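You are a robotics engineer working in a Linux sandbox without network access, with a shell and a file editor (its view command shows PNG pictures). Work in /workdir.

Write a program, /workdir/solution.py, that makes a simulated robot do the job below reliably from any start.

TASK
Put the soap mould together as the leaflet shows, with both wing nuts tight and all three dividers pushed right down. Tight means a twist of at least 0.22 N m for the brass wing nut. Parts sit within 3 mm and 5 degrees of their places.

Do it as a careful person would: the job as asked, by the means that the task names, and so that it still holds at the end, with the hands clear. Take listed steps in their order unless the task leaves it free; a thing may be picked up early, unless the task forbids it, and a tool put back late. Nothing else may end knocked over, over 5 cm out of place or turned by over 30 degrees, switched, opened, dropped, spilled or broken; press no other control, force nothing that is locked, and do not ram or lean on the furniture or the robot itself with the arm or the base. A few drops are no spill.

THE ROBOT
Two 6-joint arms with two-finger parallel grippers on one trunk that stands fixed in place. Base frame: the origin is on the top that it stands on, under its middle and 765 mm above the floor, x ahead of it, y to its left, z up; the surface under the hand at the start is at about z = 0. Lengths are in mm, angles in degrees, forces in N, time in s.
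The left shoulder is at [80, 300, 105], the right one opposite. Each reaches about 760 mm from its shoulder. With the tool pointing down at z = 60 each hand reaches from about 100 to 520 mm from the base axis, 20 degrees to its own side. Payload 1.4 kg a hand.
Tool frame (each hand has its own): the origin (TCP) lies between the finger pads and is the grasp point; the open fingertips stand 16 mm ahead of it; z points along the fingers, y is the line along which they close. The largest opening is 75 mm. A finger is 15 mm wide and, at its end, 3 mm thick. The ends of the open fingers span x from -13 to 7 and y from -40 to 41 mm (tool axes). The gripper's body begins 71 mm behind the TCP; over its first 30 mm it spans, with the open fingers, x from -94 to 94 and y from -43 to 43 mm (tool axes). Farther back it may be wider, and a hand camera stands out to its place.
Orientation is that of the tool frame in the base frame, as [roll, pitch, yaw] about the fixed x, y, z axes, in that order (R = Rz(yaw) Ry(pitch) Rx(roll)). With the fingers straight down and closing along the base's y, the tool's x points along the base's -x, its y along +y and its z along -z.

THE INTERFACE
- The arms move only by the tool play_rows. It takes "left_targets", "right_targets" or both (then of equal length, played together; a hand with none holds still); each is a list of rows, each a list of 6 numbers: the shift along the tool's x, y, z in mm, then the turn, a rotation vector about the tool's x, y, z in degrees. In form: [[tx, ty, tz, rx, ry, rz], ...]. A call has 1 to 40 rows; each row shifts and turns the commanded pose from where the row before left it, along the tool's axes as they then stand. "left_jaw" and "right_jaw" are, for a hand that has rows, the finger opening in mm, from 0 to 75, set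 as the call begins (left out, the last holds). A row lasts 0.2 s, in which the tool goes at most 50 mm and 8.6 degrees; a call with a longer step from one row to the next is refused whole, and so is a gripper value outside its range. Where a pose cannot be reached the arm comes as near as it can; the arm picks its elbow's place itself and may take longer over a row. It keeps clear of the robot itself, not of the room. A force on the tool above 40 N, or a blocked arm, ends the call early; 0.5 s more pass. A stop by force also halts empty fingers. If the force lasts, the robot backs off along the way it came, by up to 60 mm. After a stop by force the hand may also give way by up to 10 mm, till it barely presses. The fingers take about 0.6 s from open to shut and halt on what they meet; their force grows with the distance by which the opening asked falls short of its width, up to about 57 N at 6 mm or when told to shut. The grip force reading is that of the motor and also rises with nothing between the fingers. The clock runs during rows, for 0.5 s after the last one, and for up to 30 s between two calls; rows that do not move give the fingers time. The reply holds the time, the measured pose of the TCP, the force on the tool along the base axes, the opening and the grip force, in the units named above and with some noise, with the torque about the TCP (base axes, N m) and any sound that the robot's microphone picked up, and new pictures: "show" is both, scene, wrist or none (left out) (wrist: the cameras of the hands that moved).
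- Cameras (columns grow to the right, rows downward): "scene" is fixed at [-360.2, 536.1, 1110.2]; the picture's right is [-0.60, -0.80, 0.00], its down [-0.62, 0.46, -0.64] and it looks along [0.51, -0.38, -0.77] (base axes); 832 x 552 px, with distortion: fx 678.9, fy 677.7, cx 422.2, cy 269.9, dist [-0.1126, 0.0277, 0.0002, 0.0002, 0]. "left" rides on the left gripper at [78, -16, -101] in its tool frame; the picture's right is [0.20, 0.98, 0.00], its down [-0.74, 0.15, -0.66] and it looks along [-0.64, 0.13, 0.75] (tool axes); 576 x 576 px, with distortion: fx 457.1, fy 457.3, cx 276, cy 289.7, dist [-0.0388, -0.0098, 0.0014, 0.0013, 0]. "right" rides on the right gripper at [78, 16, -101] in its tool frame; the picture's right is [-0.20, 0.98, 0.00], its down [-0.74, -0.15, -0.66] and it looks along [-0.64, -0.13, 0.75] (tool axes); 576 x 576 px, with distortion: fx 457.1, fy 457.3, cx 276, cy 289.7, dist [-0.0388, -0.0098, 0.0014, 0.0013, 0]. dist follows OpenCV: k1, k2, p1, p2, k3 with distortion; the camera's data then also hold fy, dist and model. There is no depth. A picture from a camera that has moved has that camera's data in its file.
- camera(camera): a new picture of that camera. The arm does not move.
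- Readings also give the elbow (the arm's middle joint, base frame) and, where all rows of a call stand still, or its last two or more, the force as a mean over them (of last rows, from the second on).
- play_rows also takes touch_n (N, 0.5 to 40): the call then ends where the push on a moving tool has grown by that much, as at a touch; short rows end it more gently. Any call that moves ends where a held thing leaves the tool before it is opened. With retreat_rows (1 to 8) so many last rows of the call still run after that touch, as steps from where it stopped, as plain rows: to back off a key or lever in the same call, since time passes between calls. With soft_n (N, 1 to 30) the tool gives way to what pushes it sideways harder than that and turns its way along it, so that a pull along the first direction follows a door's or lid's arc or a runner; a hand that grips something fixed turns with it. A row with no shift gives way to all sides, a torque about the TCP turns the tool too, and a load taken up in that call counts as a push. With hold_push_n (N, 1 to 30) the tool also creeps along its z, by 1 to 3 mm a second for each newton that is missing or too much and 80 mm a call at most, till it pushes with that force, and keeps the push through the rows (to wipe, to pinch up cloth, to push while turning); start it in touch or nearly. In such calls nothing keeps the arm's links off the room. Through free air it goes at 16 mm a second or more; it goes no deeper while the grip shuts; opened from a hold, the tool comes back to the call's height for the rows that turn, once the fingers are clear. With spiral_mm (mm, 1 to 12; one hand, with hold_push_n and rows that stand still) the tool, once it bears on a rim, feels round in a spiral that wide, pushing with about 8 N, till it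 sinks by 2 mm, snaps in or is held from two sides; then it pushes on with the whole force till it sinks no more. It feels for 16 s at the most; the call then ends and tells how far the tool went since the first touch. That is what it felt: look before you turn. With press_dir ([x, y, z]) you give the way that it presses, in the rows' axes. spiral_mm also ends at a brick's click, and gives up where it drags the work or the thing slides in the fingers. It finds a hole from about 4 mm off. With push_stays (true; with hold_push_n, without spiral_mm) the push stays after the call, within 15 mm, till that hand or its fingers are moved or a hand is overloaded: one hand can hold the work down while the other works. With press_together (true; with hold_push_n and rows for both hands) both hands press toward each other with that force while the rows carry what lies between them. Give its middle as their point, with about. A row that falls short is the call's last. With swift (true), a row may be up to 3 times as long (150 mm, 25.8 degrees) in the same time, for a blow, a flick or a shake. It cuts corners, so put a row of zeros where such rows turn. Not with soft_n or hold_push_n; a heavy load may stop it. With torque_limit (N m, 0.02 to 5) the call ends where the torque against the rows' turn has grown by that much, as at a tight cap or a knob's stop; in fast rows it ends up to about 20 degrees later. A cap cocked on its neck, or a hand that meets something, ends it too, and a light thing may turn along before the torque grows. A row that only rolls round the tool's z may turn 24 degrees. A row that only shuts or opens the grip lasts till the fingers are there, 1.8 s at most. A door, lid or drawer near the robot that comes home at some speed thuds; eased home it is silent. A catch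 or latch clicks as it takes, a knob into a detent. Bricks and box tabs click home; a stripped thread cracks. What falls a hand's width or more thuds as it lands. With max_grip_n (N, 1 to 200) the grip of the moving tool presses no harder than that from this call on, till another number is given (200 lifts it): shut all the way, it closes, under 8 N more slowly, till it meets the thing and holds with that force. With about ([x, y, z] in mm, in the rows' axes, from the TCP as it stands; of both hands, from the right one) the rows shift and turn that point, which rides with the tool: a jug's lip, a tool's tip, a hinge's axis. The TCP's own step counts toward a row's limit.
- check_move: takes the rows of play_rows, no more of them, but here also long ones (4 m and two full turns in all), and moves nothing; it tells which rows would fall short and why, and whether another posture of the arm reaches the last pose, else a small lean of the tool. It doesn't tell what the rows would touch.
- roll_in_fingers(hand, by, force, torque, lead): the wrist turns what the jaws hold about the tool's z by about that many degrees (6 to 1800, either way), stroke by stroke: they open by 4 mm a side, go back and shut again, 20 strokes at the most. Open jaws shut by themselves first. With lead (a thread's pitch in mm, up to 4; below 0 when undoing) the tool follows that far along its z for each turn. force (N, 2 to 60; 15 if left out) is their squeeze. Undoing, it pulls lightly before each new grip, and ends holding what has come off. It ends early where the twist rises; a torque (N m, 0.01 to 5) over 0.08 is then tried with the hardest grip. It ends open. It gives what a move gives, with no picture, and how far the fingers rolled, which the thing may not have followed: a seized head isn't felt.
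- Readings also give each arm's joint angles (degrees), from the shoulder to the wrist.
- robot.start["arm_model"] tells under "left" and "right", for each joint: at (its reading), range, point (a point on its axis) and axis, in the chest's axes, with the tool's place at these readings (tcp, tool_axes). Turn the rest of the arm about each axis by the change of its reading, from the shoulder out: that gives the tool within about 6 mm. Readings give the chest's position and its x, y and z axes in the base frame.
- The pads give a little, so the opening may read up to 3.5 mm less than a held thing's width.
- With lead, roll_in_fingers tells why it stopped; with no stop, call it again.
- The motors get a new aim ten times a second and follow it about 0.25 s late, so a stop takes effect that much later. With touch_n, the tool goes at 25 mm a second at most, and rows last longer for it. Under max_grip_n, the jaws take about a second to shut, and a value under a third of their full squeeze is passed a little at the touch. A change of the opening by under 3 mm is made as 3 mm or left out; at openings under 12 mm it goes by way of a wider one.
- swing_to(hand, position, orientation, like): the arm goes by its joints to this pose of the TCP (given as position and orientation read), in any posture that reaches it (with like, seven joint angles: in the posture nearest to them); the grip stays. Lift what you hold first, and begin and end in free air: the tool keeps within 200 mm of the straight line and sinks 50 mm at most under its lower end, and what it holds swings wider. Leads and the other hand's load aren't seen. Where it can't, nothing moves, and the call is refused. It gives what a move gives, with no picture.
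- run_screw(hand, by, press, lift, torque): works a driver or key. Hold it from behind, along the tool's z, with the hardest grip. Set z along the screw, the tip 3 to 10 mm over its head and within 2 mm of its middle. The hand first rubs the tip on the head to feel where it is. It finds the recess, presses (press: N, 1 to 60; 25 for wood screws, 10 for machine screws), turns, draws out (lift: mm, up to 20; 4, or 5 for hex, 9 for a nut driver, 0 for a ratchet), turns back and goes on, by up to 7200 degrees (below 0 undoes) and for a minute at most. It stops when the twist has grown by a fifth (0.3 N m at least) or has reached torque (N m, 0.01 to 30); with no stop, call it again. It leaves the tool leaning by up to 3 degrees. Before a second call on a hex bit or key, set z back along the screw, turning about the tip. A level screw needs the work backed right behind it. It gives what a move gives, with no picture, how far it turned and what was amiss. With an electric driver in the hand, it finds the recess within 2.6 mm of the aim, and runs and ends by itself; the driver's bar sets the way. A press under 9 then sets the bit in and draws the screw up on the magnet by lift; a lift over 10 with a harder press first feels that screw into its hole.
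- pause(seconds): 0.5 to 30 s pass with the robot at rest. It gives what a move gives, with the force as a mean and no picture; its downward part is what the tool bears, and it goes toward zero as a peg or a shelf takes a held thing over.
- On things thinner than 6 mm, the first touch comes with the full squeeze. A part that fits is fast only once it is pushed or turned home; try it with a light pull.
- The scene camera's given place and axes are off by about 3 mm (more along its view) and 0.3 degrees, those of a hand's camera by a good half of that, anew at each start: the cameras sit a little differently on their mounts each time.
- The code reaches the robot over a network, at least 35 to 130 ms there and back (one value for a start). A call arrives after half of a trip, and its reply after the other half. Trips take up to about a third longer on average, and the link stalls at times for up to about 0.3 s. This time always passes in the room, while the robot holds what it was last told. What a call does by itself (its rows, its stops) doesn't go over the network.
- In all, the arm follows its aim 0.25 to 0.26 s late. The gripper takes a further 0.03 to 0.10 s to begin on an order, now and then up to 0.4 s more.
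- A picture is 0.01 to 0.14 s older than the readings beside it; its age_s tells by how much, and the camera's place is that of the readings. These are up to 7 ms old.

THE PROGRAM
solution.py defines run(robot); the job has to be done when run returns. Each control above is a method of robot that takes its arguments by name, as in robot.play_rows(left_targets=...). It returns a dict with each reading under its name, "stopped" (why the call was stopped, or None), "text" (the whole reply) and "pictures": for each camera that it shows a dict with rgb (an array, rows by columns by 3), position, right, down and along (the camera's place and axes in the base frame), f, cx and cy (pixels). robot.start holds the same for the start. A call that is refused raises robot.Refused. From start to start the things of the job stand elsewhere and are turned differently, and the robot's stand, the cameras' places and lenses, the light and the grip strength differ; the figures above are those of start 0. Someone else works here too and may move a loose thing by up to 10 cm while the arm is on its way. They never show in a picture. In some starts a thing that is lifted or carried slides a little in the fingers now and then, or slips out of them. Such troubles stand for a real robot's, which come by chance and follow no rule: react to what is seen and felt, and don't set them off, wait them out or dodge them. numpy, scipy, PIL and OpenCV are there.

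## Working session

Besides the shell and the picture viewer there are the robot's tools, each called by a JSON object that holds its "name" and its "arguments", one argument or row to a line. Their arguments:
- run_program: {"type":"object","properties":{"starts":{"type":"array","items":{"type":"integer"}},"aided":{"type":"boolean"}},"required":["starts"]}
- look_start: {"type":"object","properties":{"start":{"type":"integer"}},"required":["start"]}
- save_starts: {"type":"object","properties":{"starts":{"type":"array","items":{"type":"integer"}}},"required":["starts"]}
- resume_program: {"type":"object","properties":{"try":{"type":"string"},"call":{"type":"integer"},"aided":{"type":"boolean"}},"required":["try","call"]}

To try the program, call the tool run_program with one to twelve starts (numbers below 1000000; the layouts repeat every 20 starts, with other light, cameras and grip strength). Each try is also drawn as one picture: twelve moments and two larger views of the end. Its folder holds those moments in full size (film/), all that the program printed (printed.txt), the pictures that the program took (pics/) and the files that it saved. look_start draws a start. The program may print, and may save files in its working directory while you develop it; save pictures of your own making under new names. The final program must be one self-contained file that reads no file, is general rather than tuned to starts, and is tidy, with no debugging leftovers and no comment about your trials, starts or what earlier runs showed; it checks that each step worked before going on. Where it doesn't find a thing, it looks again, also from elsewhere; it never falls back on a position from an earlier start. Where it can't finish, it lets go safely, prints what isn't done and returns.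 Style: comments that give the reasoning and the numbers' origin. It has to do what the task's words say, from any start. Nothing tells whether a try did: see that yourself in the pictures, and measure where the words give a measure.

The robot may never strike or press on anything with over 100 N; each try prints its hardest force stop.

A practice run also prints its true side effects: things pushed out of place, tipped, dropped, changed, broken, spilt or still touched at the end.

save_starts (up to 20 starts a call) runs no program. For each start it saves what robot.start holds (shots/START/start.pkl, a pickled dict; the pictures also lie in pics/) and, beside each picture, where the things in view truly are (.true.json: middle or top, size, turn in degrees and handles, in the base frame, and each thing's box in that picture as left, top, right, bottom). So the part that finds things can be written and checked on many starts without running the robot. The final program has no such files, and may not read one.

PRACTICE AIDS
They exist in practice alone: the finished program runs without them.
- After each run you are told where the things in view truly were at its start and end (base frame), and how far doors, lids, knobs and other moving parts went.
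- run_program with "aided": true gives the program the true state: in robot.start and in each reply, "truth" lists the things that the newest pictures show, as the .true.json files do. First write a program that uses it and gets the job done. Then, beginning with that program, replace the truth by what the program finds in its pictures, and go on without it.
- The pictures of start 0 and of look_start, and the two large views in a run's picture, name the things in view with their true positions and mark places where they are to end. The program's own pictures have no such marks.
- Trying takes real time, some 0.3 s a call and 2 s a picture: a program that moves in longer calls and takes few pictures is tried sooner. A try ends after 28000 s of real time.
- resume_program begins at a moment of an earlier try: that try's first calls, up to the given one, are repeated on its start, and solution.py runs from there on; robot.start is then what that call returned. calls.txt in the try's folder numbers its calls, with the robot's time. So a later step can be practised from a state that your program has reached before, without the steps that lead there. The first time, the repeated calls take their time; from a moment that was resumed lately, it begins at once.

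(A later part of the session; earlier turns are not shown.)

```bash
cd /workdir; ls; wc -l src/*; cat src/80_job.py
```

```text
dev
pics
runs
shots
solution.py
src
src_018
src_022
start0
v
     2 src/00_head.py
   101 src/10_geometry.py
    62 src/20_kinematics.py
   230 src/30_shapes.py
   412 src/40_vision.py
   325 src/50_world.py
   406 src/60_arm.py
   418 src/70_grasps.py
   716 src/80_job.py
  2672 total

# ----------------------------------------------------------------------------
# The job
# ----------------------------------------------------------------------------

class Descent:
    """Lowers a held part onto a pose, which `target` tells anew after each picture.

    Friction leaves the soft joints a few millimetres off their aim, by much the same
    each time that they go the same way; so the aim is offset by what the readings show.
    """

    def __init__(self, arm, target):
        self.arm, self.part, self.target = arm, arm.load, target
        self.offset = np.zeros(6)
        self.nudge = np.zeros(6)        # where it wants to be, from the target: the way in may lie a little off

    def tool(self, height, offset=(0,) * 6):
        return self.target() @ shift(z=height) @ to_pose(offset) @ inverse(self.part.relative())

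    def error(self):
        return to_vector(inverse(self.target()) @ self.part.pose())

    def height(self):
        return self.error()[2]

    def move(self, height, step=3.0):
        self.arm.move(self.arm.steps(self.tool(height, self.offset + self.nudge), step))
        dev("   move", height, self.error(), self.arm.limb.force, self.offset)  # dev

    def learn(self, gain):
        limit = np.array([4, 4, 0, 1, 1, 1])
        self.offset = np.clip(self.offset - gain * (self.error() - self.nudge), -limit, limit)

    def near(self, height):
        """Comes down to just over a height, in steps from which it learns."""
        for above, gain in ((7.0, 0.8), (3.5, 0.6), (0.5, 0.5)):
            if self.height() > height + above + 2.5:
                self.move(height + above, 5 if above > 5 else 2)
                self.learn(gain)

    def try_elsewhere(self, tipped):
        """After landing on a rim. If that tipped the part in the fingers, the way in lies toward the end that sank."""
        x, y = self.arm.random.normal(0, 0.5, 2)
        self.nudge[:2] = np.clip(self.nudge[0] + 0.7 * np.sign(tipped), -1.4, 1.4) + x / 3 if abs(tipped) > 0.8 else x, y
        self.offset /= 2


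class Screwing:
    """Screws down a nut that sits on its stud: half a turn by the wing tips, let go, swing back, and so on."""

    TWIST = 0.30        # N m: a third more than asked; from about 0.4 the wings slip in the fingers
    OPEN = 66.0         # the fingers pass the wings by 10 mm

    def __init__(self, arms, world, nut):
        self.world, self.nut = world, nut
        self.arm = min(arms, key=lambda arm: norm(foot(arm.side)[:3, 3] - nut.middle()))
        self.stud = shift(np.copysign(STUD_X, nut.relative()[0, 3]), 0, WALL_TOP)
        self.offset = np.zeros(3)       # what the arm needs on top of a position to come to it
        self.yaws = self.choose_arc()

    def state(self):
        """The nut's turn, and its height over the lug."""
        T = inverse(self.stud) @ self.nut.relative()
        return yaw_of(T), np.clip(T[2, 3], 0, NUT_BITES)

    def note(self, yaw, height):
        self.nut.place(self.world.base, self.stud @ shift(z=height) @ turn(Z, yaw), sigmas(0.4, 0.5, 0.5, 2))

    def tool(self, yaw, height):
        return self.world.base.pose() @ self.stud @ shift(z=height) @ turn(Z, yaw) @ self.grasp

    def reached(self, yaw):
        """The turn (near that one) and the height at which the hand is."""
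        T = inverse(self.tool(yaw, 0) @ inverse(self.grasp)) @ self.arm.pose() @ inverse(self.grasp)
        return yaw + yaw_of(T), T[2, 3]

    def room(self, q):
        """For postures: the degrees left to the joints' ends, with 3 mm of room from the robot counted as one."""
        gaps = np.minimum(self.arm.own_gap(q, self.OPEN), self.arm.gap_to_other(q, Arm.PARKED, self.OPEN) - 12)
        return np.minimum(joint_margin(q), np.nan_to_num(gaps) / 3) - 20 * self.arm.shuns(q)

    def choose_arc(self):
        """Picks the hand's lean, and 195 degrees of turn, that leave the joints and the robot's body most room."""
        arm, yaws, best = self.arm, np.arange(0, 560, 5.0), (-np.inf,)
        for lean in (0, -7, 7, -14, 14, -21, 21):
            # With the wing tips 10 mm ahead of the TCP, the fingertips stay 6 mm or more over the lug.
            self.grasp = shift(z=WING_TIP[1]) @ turn(X, lean) @ turn(Z, 90) @ pinch(-2.5, 10)
            room = self.room(arm.limb.solve(self.tool(yaws, NUT_BITES)))
            room = np.lib.stride_tricks.sliding_window_view(room, 40).min(1)
            first = np.argmax(room)
            best = max(best, (min(room[first], 12) - abs(lean) / 7, self.grasp, yaws[first:first + 40]), key=lambda b: b[0])
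        dev("arc", best[0], tilt_of(best[1] @ DOWN), best[2][0])  # dev
        self.grasp = best[1]
        return best[2]

    def arc(self, start, end, height, rate):
        yaws = np.linspace(start, end, int(abs(end - start) / rate) + 2)[1:]
        return list(self.arm.as_read(shift(*self.offset) @ self.tool(yaws, height)))

    def look(self):
        """Measures where the mould has got to, for each stroke may shift it, and how the wings stand."""
        arm, nut, base = self.arm, self.nut, self.world.base
        base.loosen(sigmas(1.5, 0, 0, 0.6))
        shown, share = arm.snap([nut])[nut]
        if base.suspect:
            raise Trouble("the base isn't where it was")
        if shown > World.ENOUGH and share < World.FITS + 0.1:
            yaw, height = self.state()
            poses = base.pose() @ self.stud @ shift(z=height) @ turn(Z, np.arange(0, 180, 12.0))
            found = Hunt(self.world, nut).choose(self.world.view(arm.name, arm.picture), poses, sigmas(0.7, 1.5, 1, 7))
            self.note(yaw_of(inverse(base.pose()) @ nut.pose()) if found else yaw, height)
            nut.suspect &= not (found or nut.fast)
            dev("  wings", found, yaw, self.state())  # dev
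            if nut.suspect:
                raise Trouble("the nut isn't on its stud")

    def come_down(self):
        """Lowers the open hand round the nut, at the turn where the arm reaches highest."""
        arm = self.arm
        arm.other.park()
        q = arm.limb.solve(self.tool(self.yaws, LIFT))
        best = np.argmax(self.room(q).clip(max=10) + self.yaws / 200)
        arm.travel(q[best], self.OPEN)
        self.look()
        arm.go(self.tool(self.yaws[best], self.state()[1]), step=6)
        return self.yaws[best]

    def swing(self, yaw, height):
        """Opens the hand and turns it round the nut; the still rows give the fingers time."""
        self.arm.move([self.arm.aim] * 4 + self.arc(self.here, yaw, height, 15), self.OPEN, swift=True)
        self.here = yaw

    def regrip(self, look):
        """Swings back as far as the arc allows and takes the wings again."""
        arm, first = self.arm, self.yaws[0] + 12
        for again in (False, True):
            yaw, height = self.state()
            if not again or abs((yaw - self.here + 90) % 180 - 90) > 6:
                self.swing(first + (yaw - first) % 180, height)
                self.offset[2] += 0.6 * (height - self.reached(self.here)[1])
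                if look and not again:
                    self.look()
        arm.set_jaw(0)
        if not self.holds_wings():
            raise Trouble("the fingers miss the nut's wings")

    def holds_wings(self):
        return abs(self.arm.limb.opening + 1 - 2 * WING_TIP[0]) < 2.5

    def stroke(self, degrees, rate):
        """Turns the nut on, by `rate` degrees a row, and returns whether it resisted: the twist rose, or the wings slipped."""
        arm, (_, height), end = self.arm, self.state(), max(self.here - degrees, self.yaws[0])
        # Aiming 2 mm low presses with about 4 N: the thread catches, and the mould stays down.
        stopped = arm.play(self.arc(self.here, end, height - 2, rate) + self.arc(end, end, height - 2, 1) * 2,
                           torque_limit=self.TWIST)
        yaw = self.reached((self.here + end) / 2)[0]
        height -= PITCH * (self.here - yaw) / 360
        dev("  stroke", self.here - yaw, self.reached(yaw)[1], height, arm.limb.opening, arm.limb.force, arm.limb.torque[2])  # dev
        self.note(yaw, height)
        self.here = yaw if stopped else end
        if stopped:
            self.offset = (arm.pose() - self.tool(yaw, height - 1))[:3, 3]      # a stop resets the command
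        if height < NUT_BITES - PITCH:
            for part in [self.nut] + self.world.of("side") + self.world.of("end"):
                part.fast = True
        return bool(stopped)

    def run(self):
        """The nut counts as tight when it has resisted twice running, the second time against a slow turn."""
        entry = self.here = self.come_down()
        stops = 0
        # 11 half turns bring it down, and the thread may take two more to catch.
        for number in range(24):
            if not (stops and self.holds_wings() and self.here > self.yaws[0] + 35):
                self.regrip(look=number % 2 == 1 or stops)
            stops = stops + 1 if (self.stroke(70, 2.5) if stops else self.stroke(200, 8.2)) else 0
            if stops == 2:
                break
        self.swing(entry, 2)
        self.arm.go(self.tool(entry, LIFT), step=8)
        self.look()
        dev("tight", stops / 100, self.state(), to_vector(self.world.base.pose()))  # dev
        if stops < 2 or self.state()[1] > 4:
            raise Trouble("the nut doesn't screw down")
        self.nut.home = True


class Job:
    # Where the boards, the base and the leaflet are looked for first: x, y, and the usual turn.
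    AREAS = {"right board": ((200, 440), (-380, -80), 0), "left board": ((200, 480), (180, 480), 0),
             "base": ((200, 380), (-100, 220), 90), "leaflet": ((470, 680), (-120, 240), 90)}

    def __init__(self, robot):
        self.robot, self.world = robot, World(robot.start)
        self.left, self.right = self.arms = [Arm(robot, self.world, name) for name in ("left", "right")]
        self.left.other, self.right.other = self.right, self.left
        self.misses = collections.Counter()     # failed grips on each part since it was last moved
        self.jams = collections.Counter()       # how often each part wouldn't go in
        self.presses = collections.Counter()    # how often the fingertips have pressed each divider

    def find(self, view, body):
        """Looks for a large thing all over its area of the overview."""
        xs, ys, yaw = self.AREAS[body.kind]
        x, y = grid(np.arange(*xs, 7.0), np.arange(*ys, 7.0))
        hunt = Hunt(self.world, body)
        poses = hunt.guess(view, turn(Z, yaw + np.arange(-20, 21, 4.0)), np.c_[x, y, 0 * x], 12, 5)
        body.suspect = not hunt.choose(view, poses, sigmas(6, 0.3, 0.05, 2.5))
        for b in hunt.group:
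            b.known = True
        dev("find", body.kind, to_vector(body.pose()), body.suspect)  # dev

    def park(self):
        """Parks both arms; one that is hemmed in by the other goes second."""
        for arm in self.arms + self.arms[:1]:
            with contextlib.suppress(NoWay):
                arm.park()

    def overview(self):
        return self.robot.camera(camera="scene")["pictures"]["scene"]

    def survey(self):
        """Finds the large things. Seeing them from several postures also tells where the arms truly are."""
        world, pictures = self.world, self.robot.start["pictures"]
        view = world.view("scene", pictures["scene"])
        large = (world.right_board, world.left_board, world.base, world.leaflet)
        for body in large:
            self.find(view, body)
        world.see(view)
        for arm in self.arms:
            world.see(world.view(arm.name, pictures[arm.name]))
        self.park()
        # With the arms out of the way, what they hid shows better.
        view = world.view("scene", self.overview())
        for body in large:
            if body.suspect:
                self.find(view, body)
        for arm in self.arms:
            arm.snap()
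        world.see(view)
        for arm, board in ((self.left, world.left_board), (self.right, world.right_board)):
            arm.look_at(world.base.middle(), [world.base], 300)
            arm.look_at(board.middle(), [board], 260)
        # The nuts lie loose; the search for them begins at the free end of their board.
        for nut in world.of("nut"):
            nut.place(None, world.right_board.pose() @ shift(-100, 30, BOARD_TOP), np.zeros(6))

    def visit(self, body, place, unlike=(), placed=True):
        """Looks closely at a place with the nearer free hand; if the body is `placed` there, so that it shows well.

        Returns that arm and the verdicts, or two None.
        """
        distance = np.clip(140 + body.shape.radius, 170, 280) if body.known or body.kind == "nut" else 270
        for arm in sorted(self.arms, key=lambda arm: -arm.side * place[1]):
            verdict = None if arm.load else arm.look_at(place, [body] * placed, distance, unlike)
            if verdict is not None:
                return arm, verdict
        return None, None

    def confirm(self, body, unlike=()):
        """Whether a close look, or else a second one from another side, bears out where a thing is thought to be."""
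        for _ in range(2):
            arm, verdict = self.visit(body, body.middle(), unlike)
            if arm is None:
                return not body.suspect
            if verdict[body][1] > self.world.FITS + 0.07:
                return True
            unlike = [*unlike, arm.line_of_sight(body.middle())]
        return False

    def examine(self, body, place, patience=1):
        """Whether a lost thing turns up near a place; it gives up after `patience` looks that show nothing."""
        hunt, first, unlike, votes = Hunt(self.world, body), place, [], 0
        while patience and len(unlike) < 5:
            arm, _ = self.visit(body, place, unlike, votes > 0)
            if arm is None:
                break
            votes = hunt.add(arm.name, arm.picture, place)
            if votes > 1:
                body.known = True
                self.world.see(self.world.view(arm.name, arm.picture), [body])
                dev("found", body.kind, body.middle(), tilt_of(body.pose()))  # dev
                return True
            patience -= votes < 1
            place = body.middle() if votes > 0 else first
            unlike.append(arm.line_of_sight(place))
        body.place(None, shift(*(first - body.shape.middle)), np.zeros(6))
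        return False

    def haunts(self, body):
        """Where to look for a lost thing, and how patiently: where it was, where the overview hints, then all over."""
        last = body.middle() * (1, 1, 0) + (0, 0, 20)
        yield last, 2
        self.park()
        Hunt(self.world, body).add("scene", self.overview(), last)
< truncated lines 318-442 >
...-Meeting.AWAY)
        if not heir.parked():
            self.park()
        giver.travel(giver.limb.solve(carry.place @ inverse(part.relative())))
        self.check_load(giver)
        carry.hold.grasp = inverse(part.relative())
        if np.isinf(Meeting(part, carry.hold, hold).tightness(4.5)):
            raise Trouble(f"the {part.kind} has slid in the fingers")
        heir.travel(heir.limb.solve(part.pose() @ hold.grasp @ away), hold.opening)
        try:
            self.seize(part, hold, -heir.pose()[:3, 2], [35, 12])
            giver.load = None
        finally:
            leaver = giver if heir.load else heir
            leaver.set_jaw(min(giver.limb.opening + 1 + LEAVE_GAP, 75) if heir.load else hold.opening)
            leaver.go(leaver.pose() @ away, step=8)
        self.check_load(heir)

    def hover(self, arm, seat):
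        """Brings the part over its seat. Returns the descent, and the hand to watch it: if it can, the other one."""
        part = arm.load
        descent = Descent(arm, lambda: self.world.base.pose() @ seat)
        entry = ENTRY[part.kind]
        arm.require(arm.limb.solve(descent.tool(0)))
        arm.travel(arm.limb.solve(descent.tool(entry + HOVER)))
        self.check_load(arm)
        target = descent.target()[:3, 3] + (0, 0, entry)
        # The hand's own camera looks along the pads, so the other one had best look across them.
        along = unit(np.cross(arm.pose()[:3, 1], UP))
        unlike = [arm.line_of_sight(target), unit(along - (0, 0, 0.7)), unit(-along - (0, 0, 0.7))]
        verdict = arm.other.look_at(target, [part, self.world.base], 200 if part.kind == "nut" else 240,
                                    unlike, [arm.limb.solve(descent.tool(0))])
        if self.world.base.suspect:
            raise Trouble("the base isn't where it was")
        if verdict and verdict[part][1] < World.FITS + 0.1:
            self.gauge(arm, arm.other, 3)
        dev("hover", descent.error(), "in hand", to_vector(part.relative()))  # dev
        return descent, arm.other if verdict else arm

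    def insert(self, arm, seat):
        """Lowers the load into a seat. Where it lands on a rim instead, it is lifted a little and aimed anew."""
        part, world = arm.load, self.world
        descent, eye = self.hover(arm, seat)
        checkpoint(self, "hover", arm=arm, seat=seat)  # dev
        # A divider is only set into its push fit: it would slide in the fingers if they pressed it home.
        lowest, down = (SNUG - 5.5, SNUG) if part.kind in DIVIDERS else (-6, 2.5)
        gates, pecks = list(GATES[part.kind]), 0
        while True:
            gate = gates.pop(0) if gates else 0
            if gate:
                descent.near(gate)
            # 8 mm beyond a rim, the soft arm presses with under 25 N.
            goal = max(gate - 8 if gate else descent.height() - 14, lowest)
            descent.move(goal)
            felt = descent.error()
            # A rim under one end tips the part with next to no force, which only a picture shows.
            if gate or goal == lowest or felt[2] > goal + 3:
                world.base.loosen(sigmas(0.5, 0, 0, 0.2))
                self.gauge(arm, eye, 1)
            height, tipped = proud(part, descent.error()), descent.error()[4] - felt[4]
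            dev("  down?", descent.error(), height, tipped)  # dev
            if height < down:
                break
            if height > goal + 5:
                pecks += 1
                if pecks > 8:
                    # Every second time, it is put down and looked at afresh.
                    self.jams[part] += 1
                    part.known = self.jams[part] % 2 == 1
                    raise Trouble(f"the {part.kind} doesn't go in")
                gates.insert(0, max(gate, felt[2], 4))
                descent.try_elsewhere(tipped * (part.kind != "nut"))
                descent.move(gates[0] + 10)
        self.release(arm, world.base)
        if part.kind in DIVIDERS:
            # One that fits loosely drops the rest of the way.
            part.place(world.base, shift(z=-descent.height() / 2) @ part.relative(), sigmas(1, 4, 1.5, 0.7))
        share = max(hand.snap([part])[part][1] for hand in dict.fromkeys((arm, eye)))
        dev("seated", part.kind, descent.error(), pecks)  # dev
        part.suspect = False
        if not ((share > World.FITS or self.confirm(part)) and self.note_seat(part)):
            part.known = False
            raise Trouble(f"the {part.kind} doesn't sit right")

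    def press_home(self, part):
        """Presses a divider that stands proud with the shut fingertips, on the higher half of its upper edge."""
        length, top = part.shape.corners[:, [0, 2]].max(0)
        spot = lambda: part.pose() @ shift(length * np.clip(40 * part.pose()[2, 0], -0.55, 0.55), 0, top)
        costs = [awkwardness(arm, arm.terrain(), shift(z=3) @ spot()[None], PRESSERS, 0, [shift(z=LIFT) @ spot()[None]])[0]
                 for arm in self.arms]
        side, number = np.unravel_index(np.argmin(costs), np.shape(costs))
        arm, hand = self.arms[side], PRESSERS.poses[number]
        self.presses[part] += 1
        if np.isfinite(np.min(costs)):
            dev("press", part.kind, arm.name, np.min(costs), to_vector(part.relative()))  # dev
            arm.travel(arm.limb.solve(shift(z=LIFT) @ spot() @ hand), 60)
            self.expect(arm, part)
            arm.set_jaw(0)
            arm.go(shift(z=4) @ spot() @ hand, 1.5, step=6)
            arm.bear_down()
            arm.go(shift(z=LIFT) @ spot() @ hand, step=8)
        self.measure(part)

    def measure(self, part):
        """Looks how far down a divider is."""
        part.loosen(sigmas(0.5, 1.5 + 3 * (not part.home), 1.5, 0.3))
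        if not (self.confirm(part) and self.note_seat(part)):
            self.search(part)
        dev("measured", part.kind, part.seat, part.home, to_vector(part.relative()))  # dev

    def release(self, arm, support):
        part = arm.load
        arm.play(arm.steps(shift(z=-1) @ arm.pose(), 3))
        part.place(support, inverse(support.pose()) @ part.pose() if support else part.pose(), sigmas(1.5, 1.5, 1.5, 1))
        arm.load = None
        arm.set_jaw(min(arm.limb.opening + 1 + LEAVE_GAP, 75))
        arm.go(shift(z=LIFT) @ arm.pose(), step=8)

    def set_down(self, arm, place):
        part = arm.load
        floor = apply(place, part.shape.corners)[:, 2].min()
        tool = lambda height: shift(z=height) @ place @ inverse(part.relative())
        height = lambda: apply(part.pose(), part.shape.corners)[:, 2].min() - floor
        arm.require(arm.limb.solve(tool(0)))
        arm.travel(arm.limb.solve(tool(LIFT - 10)))
        if part.known:
            self.check_load(arm)
        arm.go(tool(6), step=6)
        for _ in range(6):
            before = height()
            arm.play(arm.steps(tool(before - 4), 2))
            dev("lower", height(), arm.limb.force)  # dev
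            if height() > before - 1.5 or height() < -1:
                break
        self.release(arm, None)
        if part.kind == "nut":
            part.known = False      # it rocks as it comes to rest, so it is looked for anew
        elif part.known:
            arm.snap([part])
        dev("  set down", to_vector(inverse(place) @ part.pose()), tilt_of(part.pose()))  # dev

    def let_go(self, arm):
        """Puts the load down however it is held, at a near spot where it gets lowest; it may tip over there."""
        part = arm.load
        points = np.vstack([hand_points(arm.side, arm.limb.opening + TAKE_GAP), arm.load_points(250)])
        x, y = handy_spots(20.0)
        spot, yaw = grid(range(len(x)), (0, -30, 30, -60, 60, 90))
        tools = shift(x[spot], y[spot]) @ turn(Z, yaw) @ shift(*-arm.pose()[:2, 3]) @ arm.pose()
        points = apply(tools, points)
        terrain = arm.terrain()
        drop, roomy = ((points[..., 2] - terrain.under(points, margin)).min(1) for margin in (3, 30))
        q = arm.limb.solve(shift(z=-drop) @ tools)
        merit = drop + roomy - 0.05 * norm(tools[:, :2, 3] - arm.pose()[:2, 3], axis=1)
        possible = (joint_margin(q) > 8) & (arm.own_gap(q) > 25) & (arm.link_gap(q, terrain) > 10) & ~arm.shuns(q)
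        best = np.argmax(np.where(possible, merit, -np.inf))
        part.known = False
        self.set_down(arm, shift(z=-drop[best]) @ tools[best] @ part.relative())

    def push(self, plan):
        """Pushes a loose part to a better spot with the fingertips. Returns whether there was a way to."""
        part = plan.part
        arm, first, way = plan.push(self.left.random)
        if arm:
            dev("push", part.kind, arm.name, to_vector(first), way)  # dev
            arm.require(arm.limb.solve(first))
            arm.travel(arm.limb.solve(shift(z=LIFT) @ first), PUSHERS.width)
            arm.snap()
            part.known, self.misses[part] = False, 0
            arm.go(first, 2, step=5)
            arm.go(shift(*way) @ first, step=5)
            part.place(None, shift(*(0.8 * way)) @ part.pose(), np.zeros(6))
            arm.go(shift(*way) @ shift(z=LIFT) @ first, step=8)
        return arm is not None

    def choose(self, kind, number):
        """Picks the part for a seat, and the first carry. One that lies on the base is in the way, and goes first."""
        world, options = self.world, []
        parts = [part for part in world.of(kind) if part.seat is None]
        base = inverse(world.base.pose())
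        on_base = [part for part in parts
                   if (np.abs(apply(base @ part.pose(), part.shape.points)[:, :2]) < (140, 85)).all(1).any()]
        moves = [(part, number, 0) for part in on_base or parts]
        if (kind, number) == ("short", 1):
            # A short divider can't be stood on the table, but it can wait for another grasp in the near seat.
            near = [part for part in world.of(kind) if part.seat == 0]
            moves += [(part, 1, Plan.HOP) for part in near]
            moves += [(part, 0, Plan.HOP) for part in on_base or parts if not near]
        for part, seat, extra in moves:
            plan = Plan(self.arms, world, part, seats_of(kind)[seat])
            carry = plan.from_rest()
            options.append((carry.cost + extra, plan, carry))
        return min(options, key=lambda option: option[0])[1:]

    def fit(self, kind, number):
        """Makes one move toward filling a seat: a carry, or the screwing or pressing down of what stands there."""
        world = self.world
        part = next((part for part in world.of(kind) if part.seat == number), None)
        if part and kind == "nut":
            return Screwing(self.arms, world, part).run()
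        if part:
            return self.press_home(part)
        arm = next((arm for arm in self.arms if arm.load), None)
        if arm and arm.load.kind != kind:
            self.let_go(arm)
            return
        if arm:
            plan = Plan(self.arms, world, arm.load, seats_of(kind)[number])
        else:
            plan, carry = self.choose(kind, number)
            hopeless = carry.cost > Plan.PUSH or self.misses[plan.part] > 1
            if hopeless and plan.part.parent is None and self.push(plan):
                return
            if not np.isfinite(carry.cost):
                plan.part.suspect = True
                raise Trouble(f"no way to bring the {kind} to its place")
            arm = carry.hold.arm
            dev("carry", kind, arm.name, carry.cost, carry.seat is not None, to_vector(carry.hold.grasp), to_vector(carry.place))  # dev
            self.take(plan.part, carry.hold)
        carry = plan.from_hand(arm)
        dev("held", carry.cost, carry.seat is not None, carry.heir is not None, to_vector(carry.hold.grasp), to_vector(carry.place))  # dev
        if not np.isfinite(carry.cost):
            self.let_go(arm)
        elif carry.heir:
            self.pass_over(carry)
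        elif carry.seat is None:
            self.set_down(arm, carry.place)
        else:
            self.insert(arm, carry.seat)

    def open_steps(self):
        """The leaflet's steps that are still to do. The far short divider goes first, for it may need the near seat."""
        steps = [("side", 0), ("side", 1), ("end", 0), ("end", 1), ("nut", 0), ("nut", 1), ("long", 0), ("short", 1), ("short", 0)]
        return [(kind, number) for kind, number in steps
                if not any(part.seat == number and part.home for part in self.world.of(kind))]

    def recover(self):
        """After trouble: the hands let go of all but their loads and rise clear; a load that sits badly is put down."""
        for arm in self.arms:
            if not arm.load and arm.jaw < 1:
                arm.set_jaw(min(arm.limb.opening + 10, 75))
            arm.rise_clear()
            if arm.load and not arm.load.known:
                self.let_go(arm)

    def assemble(self):
        """Works through the steps. After any trouble it looks again and plans afresh from what it finds."""
        tries, stuck = collections.Counter(), False
        while self.open_steps():
            step = self.open_steps()[0]
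            # What was in an arm's way a while ago needn't be any longer.
            if tries[step] % 5 == 0:
                for arm in self.arms:
                    arm.refused = arm.refused[:0]
            tries[step] += 1
            if tries[step] > 25:
                raise Trouble(f"the {step[0]} can't be fitted")
            try:
                if stuck:
                    self.recover()
                stuck = False
                self.review()
                if step in self.open_steps()[:1]:
                    self.fit(*step)
                # The short dividers ride on the long one, so if they are still down at the end, all three are.
                for part in [] if self.open_steps() else self.world.of("short"):
                    self.measure(part)
            except Trouble as trouble:
                dev("TROUBLE", trouble)  # dev
                stuck = True
            checkpoint(self, step[0] + "_stuck" * stuck)  # dev

    def finish(self):
        """Leaves the hands empty and clear, and says what isn't done."""
        with contextlib.suppress(Trouble):
            self.recover()
        for arm in self.arms:
            with contextlib.suppress(Trouble):
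                if arm.load:
                    self.let_go(arm)
        with contextlib.suppress(Trouble):
            self.park()
        undone = ", ".join(f"{kind} {number + 1}" for kind, number in self.open_steps())
        print(f"Not done: {undone}." if undone else "The mould is together.")

    def run(self):
        try:
            if not self.world.base.known:
                self.survey()
                checkpoint(self, "survey")  # dev
            self.assemble()
        except (Trouble, self.robot.Refused) as trouble:
            print(f"Giving up: {trouble}.")
        self.finish()


def run(robot):
    Job(robot).run()
```

```bash
cd /workdir; sed -n 275,405p src/80_job.py
```

```text
            arm, _ = self.visit(body, place, unlike, votes > 0)
            if arm is None:
                break
            votes = hunt.add(arm.name, arm.picture, place)
            if votes > 1:
                body.known = True
                self.world.see(self.world.view(arm.name, arm.picture), [body])
                dev("found", body.kind, body.middle(), tilt_of(body.pose()))  # dev
                return True
            patience -= votes < 1
            place = body.middle() if votes > 0 else first
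            unlike.append(arm.line_of_sight(place))
        body.place(None, shift(*(first - body.shape.middle)), np.zeros(6))
        return False

    def haunts(self, body):
        """Where to look for a lost thing, and how patiently: where it was, where the overview hints, then all over."""
        last = body.middle() * (1, 1, 0) + (0, 0, 20)
        yield last, 2
        self.park()
        Hunt(self.world, body).add("scene", self.overview(), last)
        yield body.middle(), 2
        x, y = grid((130, 280, 430), np.arange(-450, 451, 150.0))
        for place in sorted(np.c_[x, y, 0 * x + 20], key=lambda place: norm(place - last)):
            yield place, 1
        yield last, 3

    def search(self, body):
        """Finds a thing anew."""
        body.known, body.seat, body.home = False, None, False
        if not any(self.examine(body, *haunt) for haunt in self.haunts(body)):
            raise Trouble(f"the {body.kind} is lost")
        if body.kind in GRASPS:
            self.note_seat(body)

    def note_seat(self, part):
        """If a part stands in one of its seats, it rides on the base from now on. Returns whether it does."""
        base, nut, divider = self.world.base, part.kind == "nut", part.kind in DIVIDERS
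        pose = part.pose()
        # Down in the mould a short divider's slot doesn't show; but upside down it couldn't have got there.
        if part.kind == "short" and pose[2, 2] < 0:
            pose = pose @ part.shape.turned_over(X)
        for number, seats in enumerate(seats_of(part.kind)):
            errors = to_vector(inverse(base.pose() @ seats) @ pose)
            seat, error = min(zip(seats, errors), key=lambda pair: abs(pair[1][5]))
            height = proud(part, error)
            if norm(error[:2]) < 3 and height < (SNUG if divider else 3) and norm(error[3:5]) < (12 if nut else 5):
                # Every divider gets pressed, and in doubt once more: the pictures are good to about 1 mm.
                allowed = (-np.inf, 1.5, 2.2, 3)[min(self.presses[part], 3)] if divider else 3
                part.seat, part.home = number, not nut and height < allowed
                kept = (0, 0, 1, 0, 0, 1) if nut else (1, 0.5, not part.home, 0, not part.home, 0)
                part.place(base, seat @ to_pose(error * kept), sigmas(0.4, 0.7, 1, 2) if nut else sigmas(0.4, 0.4, 0.3, 0.1))
                self.world.of("long")[0].fast |= part.kind == "short"
                return True
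        return False

    def review(self):
        """Makes sure of every thing that is missing or that a picture has cast doubt on."""
        for body in self.world.bodies:
            if body is not self.world.leaflet and body not in (self.left.load, self.right.load):
                doubtful = body.suspect and not body.fast
                if not body.known or (doubtful and (body.kind == "nut" or not self.confirm(body))):
                    self.search(body)
                body.suspect = False

    def expect(self, arm, body):
        """Takes a picture, which must show the thing where it is thought to be."""
        if arm.snap([body])[body][1] < self.world.FITS:
            body.suspect = True
            raise Trouble(f"the {body.kind} isn't where it was")

    def seize(self, part, hold, way, stages):
        """Brings the open hand in along a direction, looking from each of these distances, and shuts it on the part."""
        arm, terrain = hold.arm, hold.arm.terrain(without=part)
        for distance in (*stages, 0):
            self.expect(arm, part)
            # The part may prove to lie a little lower or more aslant than the plan took it to.
            points = apply(part.pose() @ hold.grasp, hand_points(arm.side, hold.opening))
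            dip = (terrain.under(points) + 1 - points[:, 2]).max().clip(0)
            if dip > 5:
                raise Trouble(f"the {part.kind} has shifted")
            grasp = shift(z=dip) @ part.pose() @ hold.grasp
            arm.go(shift(*(distance * way)) @ grasp, 1.5 if hold.press or not distance else None, step=8 if distance else 4)
        if hold.press:
            arm.move(arm.steps(shift(*(-hold.press * way)) @ grasp, 2))
        off = to_vector(inverse(part.pose() @ hold.grasp) @ arm.pose())
        arm.set_jaw(0)
        dev("gripped", off, arm.limb.opening, "tilt", tilt_of(arm.pose() @ DOWN), "sink", self.world.sinking(part), arm.limb.force[2])  # dev
        # The pads give, so the opening reads a little under the width.
        if abs(arm.limb.opening + 1.2 - hold.width) > 2.4 + hold.slack:
            self.misses[part] += 1
            part.suspect = True
            raise Trouble(f"the grip on the {part.kind} is {arm.limb.opening} mm wide")
        self.misses[part] = self.presses[part] = 0
        # The pads centre the part, and square it up if it has flat faces.
        flat = part.kind != "nut"
        off *= (1, 0, 1, 0, 1, 0) if flat else (1, 0, 1, 1, 1, 1)
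        if isinstance(part.parent, Body):
            part.parent.loosen(sigmas(0.7, 0, 0, 0.3))
        part.place(arm.limb.tool, inverse(hold.grasp @ to_pose(off)), np.zeros(6))
        part.loosen((1.2, 0.4, 1.2, 0.8 if hold.width < 50 else 2.5, 1.2, 0.8) if flat else (1.5, 0.4, 1.5, 4, 10, 4), shift())
        arm.load, arm.grip, part.seat, part.home = part, arm.limb.opening, None, False

    def gauge(self, arm, eye, slid):
        """Measures anew how a part sits in the hand, for it may have tipped, or slid by about that many mm.

        Returns False if the picture shows that it isn't anywhere near there.
        """
        part, pads = arm.load, shift(-2, 0, 10)
        before, doubt = part.relative(), np.array([slid, 0.1, slid, 0.2, 4, 0.2])
        part.loosen(doubt, pads)
        shown, share = eye.snap([part])[part]
        if shown < World.ENOUGH or share > World.FITS + 0.12:
            return True
        view = self.world.view(eye.name, eye.picture)
        tipped = arm.pose() @ pads @ turn(Y, np.arange(-30, 31, 5.0)) @ inverse(pads) @ before
        found = Hunt(self.world, part).choose(view, tipped, 1.5 * doubt, arm.pose() @ pads)
        part.place(arm.limb.tool, inverse(arm.pose()) @ part.pose() if found else before, doubt + 0.5, pads)
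        self.world.see(view, [part])
        dev("  gauge", found, to_vector(inverse(before) @ part.relative()))  # dev
        return not part.suspect

    def check_load(self, arm):
        if not self.gauge(arm, arm, 3):
            arm.load.known = False
            raise Trouble(f"the {arm.load.kind} has slid in the fingers")

    def take(self, part, hold):
        """Picks a part up. The hand comes from above, but along the faces that it will pinch."""
        arm, lift, grasp = hold.arm, lift_of(self.world, part), part.pose() @ hold.grasp
        way = unit(UP - grasp[2, 1] * grasp[:3, 1])
```

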